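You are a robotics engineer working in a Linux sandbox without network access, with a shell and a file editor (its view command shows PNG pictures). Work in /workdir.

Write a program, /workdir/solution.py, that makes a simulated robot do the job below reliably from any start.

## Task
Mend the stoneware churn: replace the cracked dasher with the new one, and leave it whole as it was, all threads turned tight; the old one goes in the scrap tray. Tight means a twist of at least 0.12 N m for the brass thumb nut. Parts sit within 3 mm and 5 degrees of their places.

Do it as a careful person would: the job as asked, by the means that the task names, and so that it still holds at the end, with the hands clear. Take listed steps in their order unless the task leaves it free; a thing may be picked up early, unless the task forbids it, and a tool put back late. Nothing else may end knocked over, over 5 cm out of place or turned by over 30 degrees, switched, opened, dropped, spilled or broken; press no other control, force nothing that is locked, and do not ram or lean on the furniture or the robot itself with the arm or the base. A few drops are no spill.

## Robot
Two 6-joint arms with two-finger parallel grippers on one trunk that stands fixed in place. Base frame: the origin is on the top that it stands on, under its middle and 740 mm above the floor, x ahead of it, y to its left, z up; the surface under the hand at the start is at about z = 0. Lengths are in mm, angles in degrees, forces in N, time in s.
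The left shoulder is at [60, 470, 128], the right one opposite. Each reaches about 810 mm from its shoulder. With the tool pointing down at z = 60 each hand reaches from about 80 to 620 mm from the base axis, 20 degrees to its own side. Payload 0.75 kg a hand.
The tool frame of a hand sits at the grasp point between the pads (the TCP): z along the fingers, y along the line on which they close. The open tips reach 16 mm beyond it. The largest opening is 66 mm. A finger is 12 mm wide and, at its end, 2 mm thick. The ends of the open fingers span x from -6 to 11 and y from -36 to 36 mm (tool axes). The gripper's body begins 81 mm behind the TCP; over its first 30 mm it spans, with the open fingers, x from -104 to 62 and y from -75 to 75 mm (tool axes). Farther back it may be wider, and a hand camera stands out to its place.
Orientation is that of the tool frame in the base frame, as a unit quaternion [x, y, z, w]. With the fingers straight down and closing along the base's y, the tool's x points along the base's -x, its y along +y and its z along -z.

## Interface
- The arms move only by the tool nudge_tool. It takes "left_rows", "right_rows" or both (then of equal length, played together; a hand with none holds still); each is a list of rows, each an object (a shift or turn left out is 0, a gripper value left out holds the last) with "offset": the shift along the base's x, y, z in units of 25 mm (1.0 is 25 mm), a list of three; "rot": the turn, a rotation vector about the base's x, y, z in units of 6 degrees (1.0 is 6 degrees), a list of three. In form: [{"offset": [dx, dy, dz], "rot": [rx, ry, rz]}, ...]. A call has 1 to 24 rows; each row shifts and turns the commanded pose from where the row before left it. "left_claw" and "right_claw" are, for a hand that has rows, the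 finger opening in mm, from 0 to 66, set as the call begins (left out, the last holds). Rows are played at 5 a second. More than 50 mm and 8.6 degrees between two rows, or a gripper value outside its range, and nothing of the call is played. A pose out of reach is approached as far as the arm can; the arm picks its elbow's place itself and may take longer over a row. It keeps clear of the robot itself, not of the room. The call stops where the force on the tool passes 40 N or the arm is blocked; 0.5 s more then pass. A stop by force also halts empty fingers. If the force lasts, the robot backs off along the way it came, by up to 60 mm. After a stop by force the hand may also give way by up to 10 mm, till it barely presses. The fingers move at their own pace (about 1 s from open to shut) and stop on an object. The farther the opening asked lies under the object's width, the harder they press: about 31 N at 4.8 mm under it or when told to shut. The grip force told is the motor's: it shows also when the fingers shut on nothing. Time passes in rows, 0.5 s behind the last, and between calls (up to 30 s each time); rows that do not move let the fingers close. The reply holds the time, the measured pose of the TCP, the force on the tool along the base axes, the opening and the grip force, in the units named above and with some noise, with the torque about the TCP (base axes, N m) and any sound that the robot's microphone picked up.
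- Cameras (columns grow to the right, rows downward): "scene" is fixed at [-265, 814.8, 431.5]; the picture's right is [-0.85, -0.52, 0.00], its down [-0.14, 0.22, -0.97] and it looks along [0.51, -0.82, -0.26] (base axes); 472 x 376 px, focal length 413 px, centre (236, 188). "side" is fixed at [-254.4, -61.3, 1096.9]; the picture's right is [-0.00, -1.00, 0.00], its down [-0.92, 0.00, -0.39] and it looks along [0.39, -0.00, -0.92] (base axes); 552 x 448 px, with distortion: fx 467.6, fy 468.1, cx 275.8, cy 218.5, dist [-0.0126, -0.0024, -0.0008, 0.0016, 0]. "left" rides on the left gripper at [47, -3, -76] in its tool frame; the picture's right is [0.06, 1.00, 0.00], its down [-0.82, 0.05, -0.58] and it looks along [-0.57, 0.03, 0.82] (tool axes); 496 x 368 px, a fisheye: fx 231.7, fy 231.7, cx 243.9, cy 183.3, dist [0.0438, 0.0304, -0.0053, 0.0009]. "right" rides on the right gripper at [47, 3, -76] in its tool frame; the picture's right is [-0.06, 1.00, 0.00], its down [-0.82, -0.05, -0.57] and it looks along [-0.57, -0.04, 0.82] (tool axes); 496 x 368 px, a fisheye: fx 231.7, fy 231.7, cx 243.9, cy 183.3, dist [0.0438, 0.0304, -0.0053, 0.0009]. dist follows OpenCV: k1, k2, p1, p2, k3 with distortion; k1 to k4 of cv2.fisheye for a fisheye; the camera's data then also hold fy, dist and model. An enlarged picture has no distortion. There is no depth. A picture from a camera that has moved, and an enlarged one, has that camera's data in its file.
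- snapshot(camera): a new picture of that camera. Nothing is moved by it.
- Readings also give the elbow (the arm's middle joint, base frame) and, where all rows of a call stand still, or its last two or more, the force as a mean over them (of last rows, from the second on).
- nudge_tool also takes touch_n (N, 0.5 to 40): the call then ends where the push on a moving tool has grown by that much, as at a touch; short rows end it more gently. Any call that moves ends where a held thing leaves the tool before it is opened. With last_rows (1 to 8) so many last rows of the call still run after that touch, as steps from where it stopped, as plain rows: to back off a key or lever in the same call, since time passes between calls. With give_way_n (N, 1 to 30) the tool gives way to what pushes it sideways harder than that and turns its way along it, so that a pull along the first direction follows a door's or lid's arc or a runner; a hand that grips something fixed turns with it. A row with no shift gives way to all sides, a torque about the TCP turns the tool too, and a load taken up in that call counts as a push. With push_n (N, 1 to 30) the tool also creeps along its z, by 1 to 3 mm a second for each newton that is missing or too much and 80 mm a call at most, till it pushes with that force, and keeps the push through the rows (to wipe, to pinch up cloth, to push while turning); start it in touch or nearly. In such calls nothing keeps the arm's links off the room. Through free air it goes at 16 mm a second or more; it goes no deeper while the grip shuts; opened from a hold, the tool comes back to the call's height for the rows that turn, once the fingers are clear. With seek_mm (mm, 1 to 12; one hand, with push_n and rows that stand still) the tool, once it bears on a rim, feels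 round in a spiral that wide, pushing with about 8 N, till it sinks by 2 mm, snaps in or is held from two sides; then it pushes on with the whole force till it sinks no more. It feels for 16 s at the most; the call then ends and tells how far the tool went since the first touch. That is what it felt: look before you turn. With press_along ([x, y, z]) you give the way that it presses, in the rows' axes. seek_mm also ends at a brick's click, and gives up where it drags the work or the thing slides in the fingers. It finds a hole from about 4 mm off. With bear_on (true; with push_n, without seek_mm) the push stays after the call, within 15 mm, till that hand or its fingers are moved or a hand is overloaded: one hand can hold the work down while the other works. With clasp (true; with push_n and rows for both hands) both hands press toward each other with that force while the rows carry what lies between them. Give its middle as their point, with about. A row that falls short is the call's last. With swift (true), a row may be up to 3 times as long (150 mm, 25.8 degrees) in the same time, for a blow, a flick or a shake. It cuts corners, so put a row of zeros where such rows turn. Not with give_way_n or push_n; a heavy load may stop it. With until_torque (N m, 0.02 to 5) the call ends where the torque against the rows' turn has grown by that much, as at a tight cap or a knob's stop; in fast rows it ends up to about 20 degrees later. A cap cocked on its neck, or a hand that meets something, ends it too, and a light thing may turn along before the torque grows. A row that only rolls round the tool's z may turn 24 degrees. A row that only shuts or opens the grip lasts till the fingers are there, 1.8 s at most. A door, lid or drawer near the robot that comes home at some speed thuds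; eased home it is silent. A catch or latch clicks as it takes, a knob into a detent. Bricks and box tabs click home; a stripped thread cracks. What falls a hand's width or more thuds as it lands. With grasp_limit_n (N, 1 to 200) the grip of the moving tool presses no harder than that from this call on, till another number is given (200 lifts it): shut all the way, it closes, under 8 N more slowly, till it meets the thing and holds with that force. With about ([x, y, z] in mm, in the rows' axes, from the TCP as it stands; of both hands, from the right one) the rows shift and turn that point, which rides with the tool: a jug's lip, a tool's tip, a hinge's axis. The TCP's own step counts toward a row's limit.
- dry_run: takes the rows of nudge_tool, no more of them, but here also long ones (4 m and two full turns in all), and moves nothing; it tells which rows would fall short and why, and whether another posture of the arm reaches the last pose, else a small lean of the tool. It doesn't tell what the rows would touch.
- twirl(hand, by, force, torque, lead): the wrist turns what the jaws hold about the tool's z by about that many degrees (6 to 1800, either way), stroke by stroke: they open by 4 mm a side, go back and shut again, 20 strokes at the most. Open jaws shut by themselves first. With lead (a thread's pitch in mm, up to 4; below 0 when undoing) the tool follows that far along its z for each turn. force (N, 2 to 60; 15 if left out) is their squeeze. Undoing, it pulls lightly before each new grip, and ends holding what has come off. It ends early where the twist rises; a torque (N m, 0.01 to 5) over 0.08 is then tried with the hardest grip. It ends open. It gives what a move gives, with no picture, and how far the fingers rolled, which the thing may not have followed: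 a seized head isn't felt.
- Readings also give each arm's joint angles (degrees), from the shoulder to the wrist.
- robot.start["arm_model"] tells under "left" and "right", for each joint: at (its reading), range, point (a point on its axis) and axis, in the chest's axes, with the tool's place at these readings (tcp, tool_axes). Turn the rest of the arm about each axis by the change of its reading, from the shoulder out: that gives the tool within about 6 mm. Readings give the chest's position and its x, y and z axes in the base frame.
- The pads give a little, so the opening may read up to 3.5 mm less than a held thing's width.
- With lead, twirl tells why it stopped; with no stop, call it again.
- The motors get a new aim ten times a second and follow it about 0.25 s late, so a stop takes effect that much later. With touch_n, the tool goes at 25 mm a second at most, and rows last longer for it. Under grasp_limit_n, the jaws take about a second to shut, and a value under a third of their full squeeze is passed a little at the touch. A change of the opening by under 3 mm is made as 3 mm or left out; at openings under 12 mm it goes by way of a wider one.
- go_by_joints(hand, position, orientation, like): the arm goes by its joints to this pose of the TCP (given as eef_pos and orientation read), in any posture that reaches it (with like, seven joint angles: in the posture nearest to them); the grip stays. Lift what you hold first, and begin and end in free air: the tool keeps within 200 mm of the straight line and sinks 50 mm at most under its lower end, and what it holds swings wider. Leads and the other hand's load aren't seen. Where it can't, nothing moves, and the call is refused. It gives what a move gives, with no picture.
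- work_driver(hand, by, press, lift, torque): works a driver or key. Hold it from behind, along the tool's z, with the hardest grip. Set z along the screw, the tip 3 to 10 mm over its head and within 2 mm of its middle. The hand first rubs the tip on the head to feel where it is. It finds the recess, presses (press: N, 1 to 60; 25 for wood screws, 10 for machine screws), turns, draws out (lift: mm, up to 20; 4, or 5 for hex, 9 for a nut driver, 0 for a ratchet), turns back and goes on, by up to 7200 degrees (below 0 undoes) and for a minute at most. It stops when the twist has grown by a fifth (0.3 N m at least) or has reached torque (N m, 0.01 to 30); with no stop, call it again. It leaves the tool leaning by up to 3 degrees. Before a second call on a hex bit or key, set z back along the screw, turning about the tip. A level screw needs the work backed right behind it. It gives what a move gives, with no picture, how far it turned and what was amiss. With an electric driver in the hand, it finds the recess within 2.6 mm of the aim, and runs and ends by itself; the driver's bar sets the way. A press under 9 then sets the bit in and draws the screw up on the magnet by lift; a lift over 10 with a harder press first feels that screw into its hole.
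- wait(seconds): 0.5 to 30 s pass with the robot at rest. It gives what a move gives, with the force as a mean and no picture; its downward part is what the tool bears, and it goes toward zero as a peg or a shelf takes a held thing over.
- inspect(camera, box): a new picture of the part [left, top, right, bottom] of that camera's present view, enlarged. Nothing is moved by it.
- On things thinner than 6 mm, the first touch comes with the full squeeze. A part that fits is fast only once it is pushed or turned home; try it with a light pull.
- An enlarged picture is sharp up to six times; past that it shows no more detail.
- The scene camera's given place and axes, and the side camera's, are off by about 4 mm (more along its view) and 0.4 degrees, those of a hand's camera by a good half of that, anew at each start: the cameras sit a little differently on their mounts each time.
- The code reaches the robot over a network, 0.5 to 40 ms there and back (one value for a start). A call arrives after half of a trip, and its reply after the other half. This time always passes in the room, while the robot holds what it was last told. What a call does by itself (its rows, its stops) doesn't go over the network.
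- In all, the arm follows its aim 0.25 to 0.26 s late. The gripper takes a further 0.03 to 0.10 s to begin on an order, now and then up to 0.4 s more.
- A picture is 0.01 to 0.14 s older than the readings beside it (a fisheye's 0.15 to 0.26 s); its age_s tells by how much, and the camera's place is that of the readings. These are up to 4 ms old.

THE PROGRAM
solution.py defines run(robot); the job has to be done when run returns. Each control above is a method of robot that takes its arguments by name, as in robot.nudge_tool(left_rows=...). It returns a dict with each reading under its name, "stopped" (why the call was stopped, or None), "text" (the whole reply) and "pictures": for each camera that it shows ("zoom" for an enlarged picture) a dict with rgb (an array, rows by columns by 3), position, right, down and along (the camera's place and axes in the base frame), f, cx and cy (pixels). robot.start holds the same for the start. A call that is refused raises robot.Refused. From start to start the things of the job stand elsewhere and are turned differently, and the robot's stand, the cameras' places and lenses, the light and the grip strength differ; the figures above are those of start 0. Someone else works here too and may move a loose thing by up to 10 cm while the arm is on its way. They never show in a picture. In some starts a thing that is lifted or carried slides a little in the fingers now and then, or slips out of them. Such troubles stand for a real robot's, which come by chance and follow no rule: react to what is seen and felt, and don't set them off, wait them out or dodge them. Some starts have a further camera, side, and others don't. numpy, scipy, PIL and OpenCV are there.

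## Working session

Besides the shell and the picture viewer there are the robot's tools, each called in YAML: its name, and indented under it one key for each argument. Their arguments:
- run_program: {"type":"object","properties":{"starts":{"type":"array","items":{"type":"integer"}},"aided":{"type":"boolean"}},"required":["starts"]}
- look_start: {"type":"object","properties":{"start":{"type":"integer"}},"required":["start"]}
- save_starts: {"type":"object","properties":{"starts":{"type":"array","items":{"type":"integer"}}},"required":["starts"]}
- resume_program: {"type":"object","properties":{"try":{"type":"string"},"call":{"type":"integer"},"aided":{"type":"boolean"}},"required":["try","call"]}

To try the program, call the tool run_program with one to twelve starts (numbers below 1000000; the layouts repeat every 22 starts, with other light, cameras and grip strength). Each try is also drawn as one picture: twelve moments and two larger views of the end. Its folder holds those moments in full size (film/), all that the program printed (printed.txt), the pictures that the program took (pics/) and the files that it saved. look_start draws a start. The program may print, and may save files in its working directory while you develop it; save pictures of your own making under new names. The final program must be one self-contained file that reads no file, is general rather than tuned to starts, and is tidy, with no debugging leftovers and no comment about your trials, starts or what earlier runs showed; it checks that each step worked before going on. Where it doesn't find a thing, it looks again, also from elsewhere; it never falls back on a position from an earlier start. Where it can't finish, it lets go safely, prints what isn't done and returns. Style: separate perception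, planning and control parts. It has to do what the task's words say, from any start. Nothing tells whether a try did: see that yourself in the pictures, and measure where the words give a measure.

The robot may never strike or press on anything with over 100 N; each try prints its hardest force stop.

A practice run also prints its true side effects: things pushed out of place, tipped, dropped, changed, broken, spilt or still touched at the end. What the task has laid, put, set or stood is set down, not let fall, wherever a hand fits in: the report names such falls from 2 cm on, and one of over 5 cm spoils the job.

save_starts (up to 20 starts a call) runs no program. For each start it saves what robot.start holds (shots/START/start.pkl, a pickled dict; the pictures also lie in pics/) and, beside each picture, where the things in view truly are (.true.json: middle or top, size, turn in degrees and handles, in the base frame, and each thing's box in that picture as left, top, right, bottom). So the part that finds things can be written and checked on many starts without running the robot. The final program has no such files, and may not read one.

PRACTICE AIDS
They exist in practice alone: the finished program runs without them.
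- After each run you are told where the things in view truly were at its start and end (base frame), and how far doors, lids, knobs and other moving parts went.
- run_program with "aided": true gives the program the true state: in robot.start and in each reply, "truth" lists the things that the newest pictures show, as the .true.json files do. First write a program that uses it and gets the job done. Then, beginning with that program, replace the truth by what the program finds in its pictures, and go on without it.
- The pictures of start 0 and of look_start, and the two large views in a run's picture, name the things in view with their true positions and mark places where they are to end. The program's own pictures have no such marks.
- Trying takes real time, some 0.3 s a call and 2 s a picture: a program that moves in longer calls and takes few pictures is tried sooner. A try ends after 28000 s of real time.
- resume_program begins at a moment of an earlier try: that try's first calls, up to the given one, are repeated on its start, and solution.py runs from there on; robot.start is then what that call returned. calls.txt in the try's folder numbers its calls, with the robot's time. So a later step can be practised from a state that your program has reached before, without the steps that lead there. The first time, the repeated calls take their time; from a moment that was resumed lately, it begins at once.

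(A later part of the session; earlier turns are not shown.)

```bash
cd /workdir/dev; wc -l src/*; cat src/40_scene.py
```

```text
  128 src/10_geometry.py
  284 src/20_shapes.py
  163 src/25_parts.py
  162 src/30_estimate.py
  282 src/40_scene.py
  261 src/50_plan.py
  194 src/60_control.py
  467 src/70_job.py
 1941 total
# ============================================================================
# Perception: finding the things, and keeping track of them
# ============================================================================

TABLE_GREEN = np.array([0.77, 1.0, 0.58])
CELL = 5.0
GRID = np.stack(np.meshgrid(np.arange(-400, 720, CELL), np.arange(-750, 755, CELL), indexing="ij"), -1)


class Sight(NamedTuple):
    """A picture from a hand's camera, with the readings of that hand."""
    hand: str
    reading: np.ndarray
    opening: float
    view: View


class Scene:
    """Where all things are. A thing stands on the table, and is in the filter, or rides on the churn or in a hand."""

    def __init__(self, world):
        self.world = world
        self.standing = []
        self.riding = {}    # name: carrier, and pose on it
        self.readings = {}  # the newest of each hand
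        self.balance = {}   # for each camera, the gains that take out its colour cast
        self.room = self.table = None

    def pose(self, name):
        if name in HANDS:
            return self.world.tool(name, self.readings[name])
        if name in self.riding:
            carrier, offset = self.riding[name]
            return self.pose(carrier) @ offset
        return self.world.pose(name)

    def carrier(self, name):
        return self.riding.get(name, (None,))[0]

    def held(self, hand):
        return next((name for name in self.riding if self.carrier(name) == hand), None)

    def names(self):
        return self.standing + [name for name in self.riding if self.carrier(name) in (*HANDS, *self.standing)]

    def forget(self, name):
        self.riding.pop(name, None)
        self.standing = [other for other in self.standing if other != name]

    def stand(self, name, T, doubt):
        """Note a thing as standing level at about this pose."""
        self.forget(name)
        self.standing.append(name)
        spin = doubt if KINDS[name].period else 0.01
        self.world.enter(name, upright(*T[:3, 3], yaw_of(T)), [doubt, doubt, 0.2, 0.1, 0.1, spin])

    def ride(self, name, carrier, offset):
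        self.forget(name)
        self.riding[name] = (carrier, offset)

    def shape(self, name):
        """The shape of a thing with those that ride on it."""
        shape = Shape().add(self.carrier(name) == "churn" and KINDS[name].top or KINDS[name].shape)
        for other, (carrier, offset) in self.riding.items():
            if carrier == name:
                shape.add(self.shape(other), offset)
        return shape

    def camera(self, sight):
        return self.world.camera(sight.hand, sight.reading)

    def relative(self, sight, name):
        """The pose of a thing in the camera's frame."""
        if self.carrier(name) == sight.hand:
            return inv(self.world.pose(sight.hand + " camera")) @ self.riding[name][1]
        return inv(self.camera(sight)) @ self.pose(name)

    def blockers(self, sight, name):
        """What may hide a thing and its riders, in the camera's frame."""
        solids = finger_shadow(sight.opening).placed(inv(self.world.pose(sight.hand + " camera")))
        for other in self.names():
            if name not in (other, self.carrier(other)):
                solids += KINDS[other].shape.placed(self.relative(sight, other))
        return solids + ROBOT.placed(inv(self.camera(sight)))

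    def showing(self, sight, name):
        """The points of a thing that should show, in the camera's frame, and their share of its outline."""
        T = self.relative(sight, name)
        points, _, _, seen = sight.view.visible(self.shape(name), T, self.blockers(sight, name))
        return apply(T, points), seen

    def observe(self, sight, name):
        """Check a standing thing in a picture; this also refines its pose and the errors of the arm."""
        self.world.loosen(sight.hand, [0.03] * 6)
        self.world.loosen(name, [0.3, 0.3, 0, 0, 0, 0.3 * bool(KINDS[name].period)])
        return self.world.observe(sight, name, self.shape(name), self.blockers(sight, name)).good

    def slips(self, name):
        """How a part may be off on its carrier: a covariance, the poses that look nearly alike, and larger slips."""
        kind, (carrier, offset) = KINDS[name], self.riding[name]
        spin = 5 if kind.period else 0.01
        turns = sorted(range(-30, 31, 6), key=abs) if kind.period else [0]
        if carrier == "churn":
            return (covariance(np.repeat(kind.play, (2, 1, 2)), spin), [np.eye(4)],
                    [upright(z=z, yaw=yaw) for z in (0, -3, 3)[:1 if kind.top else 3] for yaw in turns])
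        grip, hinge = frame(kind.grip * UP), offset[1, :3]
        return (turning_about(kind.grip * UP, covariance(1.5, 1.5, 2, 3, 3, spin)),
                [upright(yaw=yaw) for yaw in (0, 90)[:2 if kind.period == 90 else 1]],
                [grip @ frame(z * UP, turn(swing * hinge)) @ inv(grip) @ upright(yaw=yaw)
                 for z in (2, -2, -6, -10) for swing in (0, -10, 10) for yaw in turns])

    def measure(self, sight, name):
        """Measure how a part sits on the churn or in the hand. Tells whether it shows."""
        shape, T, blockers = self.shape(name), self.relative(sight, name), self.blockers(sight, name)
        doubt, twins, slips = self.slips(name)

        def best(guesses):
            fits = []
            for guess in guesses:
                fits.append(sight.view.fit(shape, guess, doubt, blockers))
                if fits[-1].match > 0.85 and fits[-1].seen > 0.9 * fits[0].seen and len(fits) >= len(twins):
                    break
            return max(fits, key=lambda fit: fit.merit)

        fit = best(T @ twin for twin in twins)
        if fit.match < 0.8:
            slipped = best(T @ slip for slip in slips).pose
            other = best(slipped @ twin for twin in twins)
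            fit = other if other.merit > fit.merit + 0.06 else fit
        if norm(log6(inv(T) @ fit.pose)) > 3:
            fit = best([fit.pose])
        if fit.match > 0.6:
            carrier, offset = self.riding[name]
            self.riding[name] = (carrier, offset @ inv(T) @ fit.pose)
        return fit.match > 0.6

    def colours(self, sight):
        return sight.view.colours(self.balance[sight.hand])

    def bare_table(self, sight, name):
        """A map of where the picture should show the bare table, if it weren't for a thing."""
        cells, bare = GRID[::2, ::2], self.table[::2, ::2].copy()
        points = apply(inv(self.camera(sight)), at_height(cells[bare], 0))
        bare[bare] = ~hidden(points, np.zeros(3), self.blockers(sight, name))
        return cv2.resize(cv2.erode(np.float32(bare), np.ones((3, 3))), GRID.shape[1::-1])

    def evidence(self, sight, layer, z=0.0, bare=None):
        """A layer of the picture, as a map at some height; it may be kept to where the bare table lies behind."""
        camera = self.camera(sight)
        points = apply(inv(camera), np.dstack([GRID, np.full(GRID.shape[:2], z)]))
        pixels = np.where(points[..., 2:] > 0, sight.view.pixels(points), -9)
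        result = cv2.remap(layer, np.float32(pixels), None, cv2.INTER_LINEAR)
        if bare is not None:
            behind = camera[:2, 3] + (GRID - camera[:2, 3]) * camera[2, 3] / max(camera[2, 3] - z, 1)
            result *= cv2.remap(bare, np.float32((behind - GRID[0, 0])[..., ::-1] / CELL), None, cv2.INTER_LINEAR)
        return result

    def map_table(self, sights):
        """Note the table's colour, how far it reaches, and how much bare room there is round each cell of it."""
        for hand in HANDS:
            samples = np.vstack([sight.view.table_colours() for sight in sights if sight.hand == hand])
            self.balance[hand] = TABLE_GREEN / np.median(samples, 0)
        green = np.max([self.evidence(sight, self.colours(sight)["green"]) for sight in sights], 0) > 0.5
        self.room = CELL * cv2.distanceTransform(np.uint8(green), cv2.DIST_L2, 5)
        low, high = np.percentile(GRID[self.room > 30], [0.3, 99.7], axis=0)
        self.table = ((GRID > low - 30) & (GRID < high + 30)).all(-1)

    def free_room(self, without=()):
        """For each cell, how far it lies from the robot's feet and from the things that stand about."""
        feet = np.abs(GRID) * (0, 1) + np.maximum(GRID, 60) * (1, 0)
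        room = np.minimum(norm(GRID) - 48, np.where(GRID[..., 0] > -150, norm(feet - (60, 470)) - 100, 999))
        for name in self.standing:
            if name not in without:
                room = np.minimum(room, KINDS[name].distance(self.pose(name), GRID))
        return room

    def propose(self, sights, name, count):
        """The standing poses at which the colours of the pictures speak most for a thing."""
        kind, layers = KINDS[name], []
        views = [(sight, self.colours(sight), self.bare_table(sight, name)) for sight in sights]
        room = self.table * self.free_room((name, "tray") if name == "old dasher" else (name,))
        for colour, points in kind.marks:
            maps = np.array([self.evidence(sight, colours[colour], points[0, 2], bare) for sight, colours, bare in views])
            if colour == "green":
                layers.append(np.where(np.abs(maps).max(0) > 0.5, 2 * np.maximum(maps.max(0), 0), np.float32(1)))
            else:
                maps = np.array([cv2.dilate(layer, np.ones((3, 3))) for layer in maps]) if kind.thin else maps
                layers.append(maps.sum(0) / np.maximum(np.abs(maps).sum(0), 1))
        yaws = np.arange(0, max(kind.period, 1), 5 if name == "leaflet" else 10)
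        scores = np.array([sum(gather(layer, apply(upright(yaw=yaw), points)) for layer, (_, points) in zip(layers, kind.marks))
                           for yaw in yaws])
        scores[:, room < 0.2 * kind.radius] = 0
        poses = []
        while len(poses) < count and scores.max() > 0.35 * (len(layers) + 1):
            k, i, j = np.unravel_index(scores.argmax(), scores.shape)
            poses.append(upright(*GRID[i, j], 0, yaws[k]))
            similar = np.abs(wrap(yaws - yaws[k], max(kind.period, 1))) < (50 if kind.period == 90 else 30)
            scores[similar[:, None, None] & (norm(GRID - GRID[i, j]) < 0.4 * kind.radius + 10)] = 0
        return poses

    def best_fit(self, sight, name, guesses, doubt):
        """The best of the fits that start from some poses; None if too little shows."""
        shape, blockers, to_camera = self.shape(name), self.blockers(sight, name), inv(self.camera(sight))
        fits = [sight.view.fit(shape, to_camera @ T, doubt, blockers) for T in guesses]
        fits = sorted((fit for fit in fits if fit.seen > 0.35), key=lambda fit: -fit.match)[:6]
        fits = [sight.view.fit(shape, fit.pose, doubt / 4, blockers) for fit in fits]
        return max((fit for fit in fits if fit.seen > 0.45), key=lambda fit: fit.match, default=None)

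    def detect(self, sight, name):
        """The fit of a thing standing anywhere in a picture, or None. Its place is found first, then its turn."""
        period, places, fit = KINDS[name].period, self.propose([sight], name, 3), None
        doubt = covariance(6, 6, 5, 1.7, 1.7, 6 if period else 0.01)
        for step in ({90: 15, 180: 45}.get(period, 360), 15):
            yaws = range(0, {0: 1, 90: 90}.get(period, 360), step)
            fit = self.best_fit(sight, name, [T @ upright(yaw=yaw) for T in places for yaw in yaws], doubt)
            if fit is None:
                return None
            places = [self.camera(sight) @ fit.pose]
        return fit if fit.sure else None

    def find_on_churn(self, sight, name):
        """Search a picture for a part on its seat, or caught above it and askew, and note how it sits."""
        kind, churn = KINDS[name], self.pose("churn")
        heights = [kind.seat] if kind.top else np.arange(kind.seat, ROD_TOP, 6)
        guesses = [churn @ upright(z=z, yaw=yaw) @ frame(axes=turn((0, tilt, 0)))
                   for z in heights for tilt in (0, 13, 26) if tilt == 0 or z > kind.seat
                   for yaw in range(0, 360, 20 if kind.period else 60 if tilt else 360)]
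        self.ride(name, "churn", upright(z=kind.seat))
        fit = self.best_fit(sight, name, guesses, covariance(2.5, 2.5, 3, 5, 5, 7 if kind.period else 0.01))
        if fit is None or not fit.sure:
            self.forget(name)
            return False
        self.ride(name, "churn", inv(churn) @ self.camera(sight) @ fit.pose)
        return True

    def find(self, sight, name):
        """Search a picture for a thing, wherever it stands, and note its pose."""
        fit = self.detect(sight, name)
        if fit is None:
            return False
        T = self.camera(sight) @ fit.pose
        if name in self.standing:
            T = nearest_turn(T, self.pose(name), KINDS[name].period)
        place = upright(*T[:2, 3], TRAY_FLOOR * (name != "tray" and self.in_tray(T)), yaw_of(T))
        if name == "tray":   # its sides are too alike to learn the errors of the arm from it
            self.stand(name, place, 5)
            return True
        lesson = (sight, name, self.shape(name), fit, KINDS[name].period)
        if name not in self.standing or not self.world.learn(*lesson):
            self.stand(name, place, 50)
            self.world.learn(*lesson)
        return self.observe(sight, name)

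    def spot(self, sight, name):
        """Look for a standing thing in a picture, first where it was."""
        return name in self.standing and name != "tray" and self.observe(sight, name) or self.find(sight, name)

    def in_tray(self, T):
        return "tray" in self.standing and norm((T - self.pose("tray"))[:2, 3]) < 45

    def over_churn(self, T):
        return norm((T - self.pose("churn"))[:2, 3]) < 80

    def height(self, name):
        """How far a part on the churn is above its seat."""
        return self.riding[name][1][2, 3] - KINDS[name].seat

    def seated(self, name, above=0.0):
        """Whether a part is on the rod, and no higher than this above its seat."""
        if self.carrier(name) != "churn":
            return False
        offset = self.riding[name][1]
        return self.height(name) < above + 2.5 and norm(offset[:2, 3]) < 3 and tilt_of(offset) < 10


def gather(layer, points):
    """For each cell of a map, the map's mean over some points round that cell."""
    cells = np.round(points[:, :2] / CELL).astype(int)
    half = np.abs(cells).max()
    kernel = np.zeros((2 * half + 1,) * 2, np.float32)
    np.add.at(kernel, tuple((cells + half).T), 1 / len(points))
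    return cv2.filter2D(layer, -1, kernel, borderType=cv2.BORDER_CONSTANT)
```

```bash
cd /workdir/dev; cat src/60_control.py
```

```text
# ============================================================================
# Control: one arm
# ============================================================================

def rounded(T):
    """The robot keeps its orders to a tenth of a millimetre."""
    return frame(T[:3, 3].round(1), T[:3, :3])


class Arm:
    """One arm, moved in true poses. Its joints are soft and stick, so the orders have to lead the readings."""
    MOST_LEAD = np.array([np.inf, np.inf, np.inf, 0.9, 0.9, np.inf])   # so that the wrist gives way sideways

    def __init__(self, robot, scene, planner, hand):
        self.robot, self.scene, self.planner, self.hand = robot, scene, planner, hand
        self.world, self.link = scene.world, scene.world.links[hand]
        self.note(robot.start)
        self.order, self.order_known, self.shut = self.reading, False, False
        self.lens = View(robot.start["pictures"][hand])
        fit = self.lens.fit(fingers(self.opening), inv(self.lens.pose) @ self.reading, covariance([3] * 3, [0.25] * 3))
        self.world.enter_arm(hand, inv(fit.pose))

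    def note(self, reply):
        self.reply, self.opening = reply, reply[self.hand + "_opening"]
        self.force, self.torque = reply[self.hand + "_force"], reply[self.hand + "_wrist_torque"]
        axes = Rotation.from_quat(reply[self.hand + "_orientation"]).as_matrix()
        self.reading = self.scene.readings[self.hand] = frame(reply[self.hand + "_eef_pos"], axes)

    @property
    def pose(self):
        return self.world.tool(self.hand, self.reading)

    @property
    def at_ease(self):
        """The order that leaves every joint where it is, in the middle of its slack."""
        return self.link.bent(self.reading, self.link.slack(self.reading)[0])

    def play(self, orders, claw=None, **options):
        """Go through some orders, one for each row. Tells whether they ran to their end."""
        if claw is not None:
            options[self.hand + "_claw"], self.shut = float(claw), claw == 0
        for start in range(0, len(orders), 24):
            path = [rounded(T) for T in [self.order] + orders[start:start + 24]]
            rows = [{"offset": ((B[:3, 3] - A[:3, 3]) / 25).tolist(), "rot": (turn_of(B[:3, :3] @ A[:3, :3].T) / 6).tolist()}
                    for A, B in pairs(path)]
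            self.note(self.robot.nudge_tool(**{self.hand + "_rows": rows}, **options))
            if self.reply["stopped"]:
                self.order, self.order_known = self.reading, False
                return False
            self.order = path[-1]
        return True

    def reset_order(self):
        """Rows only shift the order; after a stop it has to be set outright, in free air."""
        order = rounded(self.at_ease)
        try:
            self.note(self.robot.go_by_joints(
                hand=self.hand, position=order[:3, 3].tolist(), like=list(self.reply[self.hand + "_joint angles"]),
                orientation=Rotation.from_matrix(order[:3, :3]).as_quat().tolist()))
        except self.robot.Refused:
            return
        self.order, self.order_known = order, True

    def holds(self, name):
        return self.shut and -4.5 < self.opening - KINDS[name].width < 3

    def relax(self, claw=None):
        """Stay in place without pressing on anything, while the fingers go to an opening."""
        orders = line(self.order, self.at_ease)
        self.play(orders + orders[-1:] * (claw is not None), claw)

    def pause(self):
        self.play([self.order])

    def roll(self, angle, rise=0.0, step=22.0, before=0, after=0, **options):
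        """Turn the last joint alone, between some still rows; seen from above, a positive angle is anticlockwise."""
        shares = [0] * before + list(np.linspace(0, 1, int(abs(angle) / step) + 2)[1:]) + [1] * after
        return self.play([raised(self.order, rise * share) @ upright(yaw=-angle * share) for share in shares], **options)

    def follow(self, poses, free=False, before=0, after=0, **options):
        """Go through some poses. Unless the way is free, the lead that the orders have built up is kept."""
        link, orders = self.link, [self.order]
        lead = wrap(link.angles(self.order) - link.angles(self.reading))
        for A, B in pairs([self.reading] + [self.world.reading_at(self.hand, T) for T in poses]):
            change, (middle, width) = wrap(link.angles(B) - link.angles(A)), link.slack(B)
            way = np.sign(change) * (np.abs(change) > 0.2 * width)
            most = width if free else self.MOST_LEAD
            spare = np.clip(lead - middle, -most, most)
            lead = middle + spare + way * np.maximum(0.7 * width - way * spare, 0)
            orders += line(orders[-1], link.bent(B, lead), 48, 8.4)
        return self.play(orders[:1] * before + orders[1:] + orders[-1:] * after, **options)

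    def move(self, goal, **options):
        return self.follow(line(self.pose, goal), **options)

    def travel(self, goal, claw=None):
        """Go to a pose by a clear route. Only an empty hand changes its opening."""
        claw = None if self.scene.held(self.hand) else claw
        if not self.order_known:
            self.reset_order()
        poses = self.planner.route(self.hand, self.pose, goal, max(self.opening, claw or 0))
        if not self.follow(poses, free=True, after=2, claw=claw):
            raise Trouble("the hand was stopped on its way")

    def wiggle(self, radius, twist):
        """Stir the fingers round a small level circle with the waist and the wrist, turning them to and fro."""
        share = np.linspace(0, 1, 23)[1:]
        out = norm((self.reading[:3, 3] - self.link.shoulder)[:2])
        swings = np.degrees(radius / np.array([out, self.link.hand])) + self.link.slack(self.reading)[1, [0, 4]]
        offsets = np.zeros((len(share), 6))
        offsets[:, [0, 4]], offsets[:, 5] = np.tile(ring(1, 11), (2, 1)) * swings, twist * np.sin(7 * np.pi * share)
        offsets *= np.minimum(1, 6 * np.minimum(share, 1 - share))[:, None]
        self.play([self.link.bent(self.order, offset) for offset in offsets])

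    def sight(self, name=None):
        """A new picture; with a name, an enlarged one of that thing."""
        sight = Sight(self.hand, self.reading, self.opening, self.lens)
        points = self.scene.showing(sight, name)[0] if name else []
        if len(points):
            pixels = self.lens.pixels(points)
            low, high = np.clip([pixels.min(0) - 16, pixels.max(0) + 16], 0, self.lens.size)
            if (high - low).max() < 240:
                reply = self.robot.inspect(camera=self.hand, box=np.r_[low, high].tolist())
                return sight._replace(view=View(reply["pictures"]["zoom"]))
        return sight._replace(view=View(self.robot.snapshot(camera=self.hand)["pictures"][self.hand]))


class Stroke:
    """A straight move in small steps that holds a point of the tool on its line and notices when it is held up."""

    def __init__(self, arm, way, point=(0, 0, 0)):
        self.arm, self.way, self.point = arm, way, point
        self.lag = 0.0   # how far the orders have run ahead of the tool
        self.friction = 9.0 if way[2] > 0 else 5.5   # the most force against the way that is read in free air

    @property
    def place(self):
        return apply(self.arm.pose, self.point)

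    @property
    def push(self):
        return -self.way @ self.arm.force - self.friction

    def sideways(self, vector):
        return vector - (vector @ self.way) * self.way

    def gap(self, goal):
        return (apply(goal, self.point) - self.place) @ self.way

    def miss(self, goal):
        return self.sideways(apply(goal, self.point) - self.place)

    def account(self, start, length):
        went = (self.place - start) @ self.way
        self.lag = max(0.0, self.lag + length - went)
        if went > max(2.0, 0.9 * length):
            self.lag, self.friction = 0.0, self.friction + np.clip(self.push, 0, 1)

    def step(self, goal, length):
        """Small corrections are left to the wrist, since the large joints stick."""
        start, shift = self.place, limited(self.miss(goal), 5)
        lever = start - self.arm.link.wrist(self.arm.pose)
        axes = turn(np.degrees(np.cross(lever, shift) / (lever @ lever))) @ self.arm.pose[:3, :3]
        lean = limited(self.sideways(turn_of(axes @ goal[:3, :3].T)), 0.7)
        target = frame(start + shift + length * self.way, turn(lean) @ goal[:3, :3]) @ frame(-np.array(self.point))
        if not self.arm.move(target):
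            raise Trouble("the hand was stopped")
        self.account(start, length)

    def line_up(self, goal, tolerance, depth=np.inf):
        """Correct what is amiss sideways and, if a tolerance for the depth is given, along the way."""
        for _ in range(5):
            gap = self.gap(goal) * (abs(self.gap(goal)) > depth)
            if norm(self.miss(goal)) < tolerance and not gap:
                break
            self.step(goal, gap)

    def run(self, goal, pace, press=4.5, tolerance=1.5):
        """Go on to a goal, slowing down near it. Tells whether it was reached before the tool pressed on something."""
        while self.gap(goal) > tolerance:
            if self.push > press + 4 * (self.lag < 1) or self.lag > 20:
                return False
            self.step(goal, min(max(0.6 * self.gap(goal), min(self.gap(goal) - 0.5, 5), 2), pace))
        return True

    def work_in(self, goal, pace, twist):
        """Go on to a goal, stirring where the held part catches."""
        for radius in (1.5, 2.5, 3.5, 5):
            if self.run(goal, pace):
                return True
            start = self.place
            self.arm.wiggle(radius, twist)
            self.account(start, 0)
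        return self.run(goal, pace)
```

```bash
cd /workdir/dev; cat src/70_job.py
```

```text
# ============================================================================
# Control: the job
# ============================================================================

class Job:
    STROKE = 300.0   # of the wrist on the nut
    PITCH = 1.0      # of its thread
    THREAD = 6.0     # the height by which the nut rises till it is free
    TIGHT = 0.25     # N m; well over what is asked, since friction blurs the reading
    ASIDE = 0.3      # of the wrist's axis from what it turns
    PLAY = 6.0       # of the crank on the hexagon
    OVER_DASHER = ("lid", "crank")
    TRIES = 6        # of each step

    def __init__(self, robot):
        self.scene = Scene(World(robot.start))
        self.planner = Planner(self.scene)
        self.arms = {hand: Arm(robot, self.scene, self.planner, hand) for hand in HANDS}
        self.troubles = (Trouble, robot.Refused)
        self.active = None
        self.missing = {}    # things that have to be found again, and where they were
        self.home_yaw = {}   # of the parts on the churn, as they were
        self.undone = 0.0    # the height by which the strokes have raised the nut

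    def use(self, hand):
        """Give one arm the table: the other goes aside."""
        if self.active not in (None, hand):
            self.arms[self.active].travel(self.planner.station(self.active), claw=66)
        self.active = hand
        return self.arms.get(hand)

    def churn_arm(self):
        return self.use(self.planner.nearest_hand(self.scene.pose("churn")))

    # ---- looking ----

    def look_round(self):
        """Pictures of the whole table, from both hands."""
        sights = []
        for hand in sorted(HANDS, key=lambda hand: hand != self.active):
            for station in ((65, 400), (105, 220, -10), (55, 220, -10), ()):
                self.use(hand).travel(self.planner.station(hand, *station), claw=66)
                sights.append(self.arms[hand].sight())
        return sights

    def survey(self):
        """Find all things, and learn the errors of both arms on the churn."""
        scene = self.scene
        for hand, arm in self.arms.items():
            arm.travel(self.planner.station(hand), claw=66)
        sights = self.look_round()
        scene.map_table(sights)
        for name in ("old dasher", "lid", "crank", "nut"):
            scene.ride(name, "churn", upright(z=KINDS[name].seat))
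        sights += self.search("churn", scene.propose(sights, "churn", 4))
        sights += self.search("churn", [scene.pose("churn")], next(hand for hand in HANDS if hand != self.active))
        scene.map_table(sights)
        for place in scene.propose(sights, "leaflet", 1):
            scene.stand("leaflet", place, 5)
        self.search("tray", scene.propose(sights, "tray", 3))
        self.search("new dasher", scene.propose(sights, "new dasher", 4))

    def search(self, name, places, hand=None):
        """Look for a thing from above at some likely places, and from beside them; the likeliest come first."""
        sights = []
        for k, side in sorted(product(range(len(places)), (0, 1, -1)), key=lambda view: view[0] + 0.9 * abs(view[1])):
            arm = self.use(hand or self.planner.nearest_hand(places[k]))
            shift = side * (190 if self.scene.held(arm.hand) else 90)
            arm.travel(self.planner.overlook(arm.hand, places[k], shift), claw=66)
            sights.append(arm.sight())
            if (self.scene.find if hand else self.scene.spot)(sights[-1], name):
                self.missing.pop(name, None)
                return sights
        raise Trouble(f"the {name} isn't to be seen")

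    def check(self, arm, name):
        """Look at a standing thing from where the hand is. If it was moved, the plan is void."""
        before, sight = self.scene.pose(name), arm.sight()
        if not self.scene.spot(sight, name):
            self.missing[name] = before
            raise Trouble(f"the {name} doesn't show where it was")
        if norm((self.scene.pose(name) - before)[:2, 3]) > 25:
            raise Trouble(f"the {name} has moved")
        return sight

    def regard(self, arm, name, near, claw=None):
        """Go to a good view of a standing thing, near a pose, and check it."""
        arm.travel(self.planner.viewpoint(Sight(arm.hand, arm.reading, claw or arm.opening, arm.lens), name, near), claw)
        return self.check(arm, name)

    def gauge(self, arm, name, sight=None):
        """Measure how a part sits on the churn or in the hand."""
        if self.scene.carrier(name) == arm.hand:
            self.feel(arm, name)
        if not self.scene.measure(sight or arm.sight(name), name):
            raise Trouble(f"the {name} doesn't show where it should")
        return self.scene.riding[name][1]

    @staticmethod
    def feel(arm, name):
        if not arm.holds(name):
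            raise Trouble(f"the fingers don't hold the {name}")

    def get_to_know_churn(self):
        """Close looks with the hand turned three ways tell the churn, its parts and the wrist apart."""
        arm = self.churn_arm()
        for roll, height in ((70, 215), (0, 205), (-70, 205)):
            churn = self.scene.pose("churn")
            arm.travel(frame(apply(churn, height * UP), hand_axes(self.planner.inward(arm.hand, churn) + roll)), claw=50)
            sight = self.check(arm, "churn")
            for name in ("crank", "lid", "nut"):
                self.home_yaw[name] = yaw_of(self.gauge(arm, name, sight))
        self.home_yaw["new dasher"] = self.home_yaw["crank"]
        self.scene.ride("old dasher", "churn", upright(z=KINDS["old dasher"].seat, yaw=self.home_yaw["crank"]))

    # ---- taking and leaving ----

    def take_hold(self, arm, name, grasp):
        """Close the fingers on a part, with the hand turned as in a planned grasp."""
        scene, kind = self.scene, KINDS[name]
        seated, planned = scene.carrier(name) == "churn", scene.pose(name)

        def goal():
            T = scene.pose(name)
            turned = upright(yaw=yaw_of(T) - yaw_of(planned) if name == "crank" else 0)
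            return frame(apply(T, kind.grip * UP)) @ turned @ frame(-apply(planned, kind.grip * UP)) @ grasp

        if seated:
            self.regard(arm, "churn", backed(grasp, 55), kind.opening)
        if not seated or norm((arm.pose - backed(goal(), 55))[:3, 3]) > 20:
            arm.travel(backed(goal(), 55 if seated else 70), kind.opening)
        stroke = Stroke(arm, grasp[:3, 2])
        if not seated:
            self.check(arm, name)
            stroke.run(goal(), 25, tolerance=32)
            arm.pause()
            self.check(arm, name)
        elif not kind.top:
            self.gauge(arm, name)
        if not stroke.run(goal(), 25) and stroke.gap(goal()) > 3:
            raise Trouble(f"the fingers didn't get down round the {name}")
        stroke.line_up(goal(), 1.0 if name == "nut" else 1.6)
        arm.relax(claw=0)
        self.feel(arm, name)

    def lift(self, arm, name):
        """Raise the part that the fingers have closed on, until it is free."""
        scene, kind, start = self.scene, KINDS[name], arm.pose
        height = kind.entry + 14 - scene.riding[name][1][2, 3] if name in scene.riding else 45
        stroke = Stroke(arm, UP)
        if not stroke.run(raised(start, height), 4, 7, height - 5):
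            raise Trouble(f"the {name} doesn't come off")
        scene.ride(name, arm.hand, inv(start) @ scene.pose(name))
        if not stroke.run(raised(start, height + 20), 22, 10, 20):
            raise Trouble(f"the {name} catches on its way up")
        arm.pause()
        self.gauge(arm, name)

    def let_go(self, arm, name):
        arm.relax()
        arm.move(backed(arm.pose, 60), before=3, after=2, claw=KINDS[name].opening)

    def placing(self, arm, name, place, support):
        options = self.planner.placings(arm.hand, name, self.scene.riding[name][1], place, support)
        if not options:
            raise Trouble(f"the hand can't bring the {name} to its place")
        return options[0][1]

    def set_down(self, arm, name, place, support):
        """Stand the held part on the table or in the tray."""
        scene = self.scene
        if support == "tray":
            self.regard(arm, "tray", raised(self.placing(arm, name, place, support), 130))
            place = raised(scene.pose("tray"), TRAY_FLOOR)
        goal = self.placing(arm, name, place, support)
        arm.travel(raised(goal, 50))
        place = goal @ scene.riding[name][1]
        self.feel(arm, name)
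        scene.measure(arm.sight(name), name)
        goal = place @ inv(scene.riding[name][1])
        stroke = Stroke(arm, -UP)
        if not stroke.run(goal, 25, tolerance=9):
            raise Trouble(f"something is under the {name}")
        stroke.run(raised(goal, -5), 3, 3)
        self.feel(arm, name)
        left_at = scene.pose(name)
        scene.stand(name, upright(*left_at[:2, 3], place[2, 3], yaw_of(left_at)), 2)
        self.let_go(arm, name)
        self.check(arm, name)

    def seat_pose(self, name):
        """Where a part belongs, lined up with what it goes over."""
        scene, kind = self.scene, KINDS[name]
        churn = scene.pose("churn")
        place = churn @ upright(z=kind.seat, yaw=self.home_yaw.get(name, 0))
        if name in self.OVER_DASHER:
            dasher = nearest_turn(scene.pose("new dasher"), place, 180)
            place = upright(*apply(dasher, 111 * UP)[:2], place[2, 3], yaw_of(dasher if name == "crank" else place))
        return upright(*place[:3, 3], yaw_of(place))

    def rest(self, name):
        """How far above its seat a part is left."""
        return self.THREAD if name == "nut" else 0.0

    def fit_on(self, arm, name):
        """Lower the held part over the rod until it is on its seat; the nut only until it sits on the thread."""
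        scene, kind = self.scene, KINDS[name]
        entry, hover = kind.entry - kind.seat, ROD_TOP + 14 - kind.seat
        rest = self.rest(name)
        goal = self.placing(arm, name, self.seat_pose(name), "churn")
        turned = upright(yaw=yaw_of(inv(self.seat_pose(name)) @ goal @ scene.riding[name][1]))

        def aim():
            offset = scene.riding[name][1]
            return nearest_turn(self.seat_pose(name) @ turned, goal @ offset, kind.period) @ inv(offset)

        self.regard(arm, "churn", raised(goal, hover + 10))
        if name in self.OVER_DASHER:
            self.gauge(arm, "new dasher")
        arm.travel(raised(aim(), hover))
        self.gauge(arm, name)
        goal = aim()
        stroke = Stroke(arm, -UP, scene.riding[name][1][:3, 3])
        stroke.run(raised(goal, entry + 4), 5)
        stroke.line_up(goal, 0.4 if name in ("crank", "nut") else 0.7)
        twist = 5 if name == "crank" else 0
        if (stroke.work_in(raised(goal, max(entry - 17, rest + 2)), 3, twist)
                and stroke.work_in(raised(goal, max(rest + 2, 6)), 16, twist)):
            stroke.run(raised(goal, rest - 4), 3, 3)
        self.feel(arm, name)
        if stroke.gap(goal) > rest + 3:
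            raise Trouble(f"the {name} didn't go down to its seat")
        left_at = inv(scene.pose("churn")) @ scene.pose(name)
        scene.ride(name, "churn", upright(*apply(inv(scene.pose("churn")), self.seat_pose(name)[:3, 3] + rest * UP), yaw_of(left_at)))
        scene.world.loosen("churn", [1.5, 1.5, 0, 0, 0, 1])
        self.let_go(arm, name)
        self.check(arm, "churn")
        self.gauge(arm, name)

    def target(self, name, where):
        if where == "churn":
            return self.seat_pose(name), where
        if where == "tray":
            return raised(self.scene.pose("tray"), TRAY_FLOOR), where
        return self.planner.parking(name, self.planner.nearest_hand(self.scene.pose("churn"))), None

    def arrived(self, name, where):
        scene = self.scene
        if where == "churn":
            return scene.seated(name, self.rest(name))
        return name in scene.standing and (where == "table" or scene.in_tray(scene.pose(name)))

    def bring(self, name, where):
        """Bring a part to the churn, the tray or the table, if need be by way of a place between the hands."""
        for _ in range(4):
            if self.arrived(name, where):
                return
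            hand, grasp, (place, support) = self.planner.next_leg(name, self.target(name, where))
            arm = self.use(hand)
            if grasp is not None:
                self.take_hold(arm, name, grasp)
                self.lift(arm, name)
            if support == "churn":
                self.fit_on(arm, name)
            else:
                self.set_down(arm, name, place, support)
        raise Trouble(f"the {name} didn't get to the {where}")

    # ---- turning ----

    def over_nut(self, arm, roll):
        nut = self.scene.pose("nut")
        return KINDS["nut"].grasp(nut, hand_axes(self.planner.inward(arm.hand, nut) + roll), self.ASIDE)

    def turn_nut(self, arm, angle, **options):
        """Turn the held nut, following its thread. Tells whether the wrist went all the way."""
        start = polar(arm.link, arm.reading)[3]
        ran = arm.roll(angle, rise=self.PITCH * angle / 360, **options)
        height = self.scene.height("nut") + self.PITCH * (polar(arm.link, arm.reading)[3] - start) / 360
        self.scene.ride("nut", "churn", upright(z=KINDS["nut"].seat + np.clip(height, 0, self.THREAD)))
        self.feel(arm, "nut")
        return ran

    def regrip_nut(self, arm, roll):
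        """Let go of the nut, turn the wrist back, look, and take it again."""
        arm.roll(roll - polar(arm.link, arm.reading)[3], before=2, after=1, claw=KINDS["nut"].opening)
        self.scene.world.loosen("churn", [0.7, 0.7, 0, 0, 0, 1])
        self.gauge(arm, "nut", self.check(arm, "churn"))
        Stroke(arm, -UP).line_up(self.over_nut(arm, roll), 1.0, 1.5)
        arm.relax(claw=0)
        self.feel(arm, "nut")

    def undo_nut(self):
        """Turn the nut till it has been seen near the end of its thread, and one stroke more; then lift it."""
        if not self.scene.seated("nut", self.THREAD):
            return
        arm = self.churn_arm()
        self.take_hold(arm, "nut", self.over_nut(arm, -self.STROKE / 2))
        for _ in range(14):
            last = self.scene.height("nut") > self.THREAD - 1.2
            self.turn_nut(arm, self.STROKE)
            self.undone += self.PITCH * self.STROKE / 360
            if last and self.undone > self.THREAD + 0.5:
                self.lift(arm, "nut")
                return
            self.regrip_nut(arm, -self.STROKE / 2)
        raise Trouble("the nut doesn't come up its thread")

    def wind_up(self, arm):
        """Turn the nut on by degrees. Tells whether it then bears the full twist."""
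        for _ in range(12):
            arm.pause()
            if arm.torque[2] > self.TIGHT:
                return True
            if polar(arm.link, arm.reading)[3] < -162:
                break
            arm.roll(-2.5)
        return False

    def tighten_nut(self):
        self.bring("nut", "churn")
        arm = self.churn_arm()
        self.take_hold(arm, "nut", self.over_nut(arm, self.STROKE / 2))
        for _ in range(16):
            ran = self.turn_nut(arm, -self.STROKE, step=22 if self.scene.height("nut") > 1.6 else 8, until_torque=0.12)
            if not ran and self.wind_up(arm):
                break
            self.regrip_nut(arm, self.STROKE / 2)
        else:
            raise Trouble("the nut doesn't get tight")
        self.let_go(arm, "nut")
        self.check(arm, "churn")
        self.gauge(arm, "nut")
        if self.scene.height("nut") > 1.5:
            raise Trouble("the nut is stuck above its seat")

    def turn_crank_home(self):
        """Turn the crank to where it pointed; going a little past leaves the dasher in line with it."""
        self.bring("crank", "churn")
        for _ in range(4):
            off = wrap(self.home_yaw["crank"] - yaw_of(self.scene.riding["crank"][1]))
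            if abs(off) < 2.5:
                return
            arm, crank = self.churn_arm(), self.scene.pose("crank")
            angle = off + np.sign(off) * self.PLAY
            grasps = [(cost + (polar(arm.link, T)[3] + angle) ** 2 / 9000, T)
                      for cost, T in self.planner.grasps(arm.hand, "crank", crank, "churn", 0)
                      if abs(polar(arm.link, T)[3] + angle) < 163]
            if not grasps:
                raise Trouble("the hand can't turn the crank")
            self.take_hold(arm, "crank", KINDS["crank"].grasp(crank, min(grasps, key=first)[1][:3, :3], self.ASIDE))
            arm.roll(angle, step=8)
            arm.roll(off - angle)
            for name in ("crank", "new dasher"):
                offset = self.scene.riding[name][1]
                self.scene.ride(name, "churn", upright(yaw=self.home_yaw["crank"] - yaw_of(offset)) @ offset)
            self.let_go(arm, "crank")
            self.check(arm, "churn")
            self.gauge(arm, "crank")
        raise Trouble("the crank doesn't point where it did")

    def look_over(self):
        """See that the crank still points the right way and that all parts are on their seats."""
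        arm = self.churn_arm()
        self.regard(arm, "churn", backed(self.over_nut(arm, 0), 55), 50)
        self.gauge(arm, "crank")
        self.turn_crank_home()
        for name in ("lid", "crank", "nut"):
            self.gauge(arm, name)
            if not self.scene.seated(name):
                raise Trouble(f"the {name} isn't on its seat")

    # ---- after trouble ----

    def attempt(self, step, part=None):
        """Do a step; after trouble draw back, find what is amiss, and take it up again. Tells whether it was done."""
        for count in range(self.TRIES):
            try:
                if count:
                    self.recover(part)
                step()
                return True
            except self.troubles as trouble:
                print(f"Setback: {trouble}.")
        return False

    def recover(self, part):
        if self.active:
            self.withdraw(self.arms[self.active])
        for name in dict.fromkeys([*self.missing, *filter(None, [part])]):
            self.locate(name)

    def withdraw(self, arm):
        """Draw the hand back from its work. A part that it still holds is kept."""
        scene, name = self.scene, self.scene.held(arm.hand)
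        if name and arm.holds(name):
            T = scene.pose(name)
            rise = (ROD_TOP + 20 if scene.over_churn(T) else 50) - T[2, 3]
            if not Stroke(arm, UP).work_in(raised(arm.pose, rise), 12, 3):
                raise Trouble(f"the {name} is stuck")
            return
        if name:
            self.missing[name] = scene.pose(name)
            scene.forget(name)
        arm.relax(claw=min(arm.opening + 16, 66) if arm.shut else None)
        if arm.pose[2, 3] < 240:
            Stroke(arm, -arm.pose[:3, 2]).run(backed(arm.pose, 70), 25, 12, 10)

    def locate(self, name):
        """Find a thing afresh: in the hand, on the churn, near where it was, or anywhere on the table."""
        scene = self.scene
        if scene.carrier(name) in HANDS:
            if not scene.measure(self.arms[scene.carrier(name)].sight(name), name):
                self.bring(name, "table")
            return
        last = self.missing[name] if name in self.missing else self.missing.setdefault(name, scene.pose(name))
        if KINDS[name].seat and scene.over_churn(last) and self.find_on_churn(name):
            del self.missing[name]
            return
        try:
            self.search(name, [last])
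        except Trouble:
            self.search(name, scene.propose(self.look_round(), name, 3))

    def find_on_churn(self, name):
        """Look at the churn from above, with the hand turned three ways, for a part that may have fallen on it."""
        scene, arm = self.scene, self.churn_arm()
        for roll in (0, 70, -70):
            scene.forget(name)
            churn = scene.pose("churn")
            above = frame(apply(churn, 215 * UP), hand_axes(self.planner.inward(arm.hand, churn) + roll))
            sight = self.regard(arm, "churn", above, 66)
            if scene.find_on_churn(sight, name) and scene.measure(arm.sight(name), name):
                return True
        scene.forget(name)
        return False

    def finish(self):
        """Set down whatever is still held, and take the hands clear."""
        for hand, arm in self.arms.items():
            name = self.scene.held(hand)
            if hand == self.active and (name or arm.pose[2, 3] < 200):
                self.withdraw(arm)
            if name and arm.holds(name):
                self.bring(name, "table")
        self.use(None)


def run(robot):
    job = Job(robot)

    def moving(name, where):
        return f"bring the {name} to the {where}", partial(job.bring, name, where), name

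    steps = [
        ("find the things", job.survey, None),
        ("measure the churn", job.get_to_know_churn, None),
        ("undo the nut", job.undo_nut, "nut"),
        moving("nut", "table"), moving("crank", "table"), moving("lid", "table"), moving("old dasher", "tray"),
        moving("new dasher", "churn"), moving("lid", "churn"),
        ("put the crank back as it was", job.turn_crank_home, "crank"),
        ("put the nut on and tighten it", job.tighten_nut, "nut"),
        ("look the churn over", job.look_over, None)]
    while steps and job.attempt(*steps[0][1:]):
        del steps[0]
    left = [text for text, _, _ in steps] + ["take the hands clear"] * (not job.attempt(job.finish))
    print(f"Not done: {'; '.join(left)}." if left else "The churn is mended.")
```

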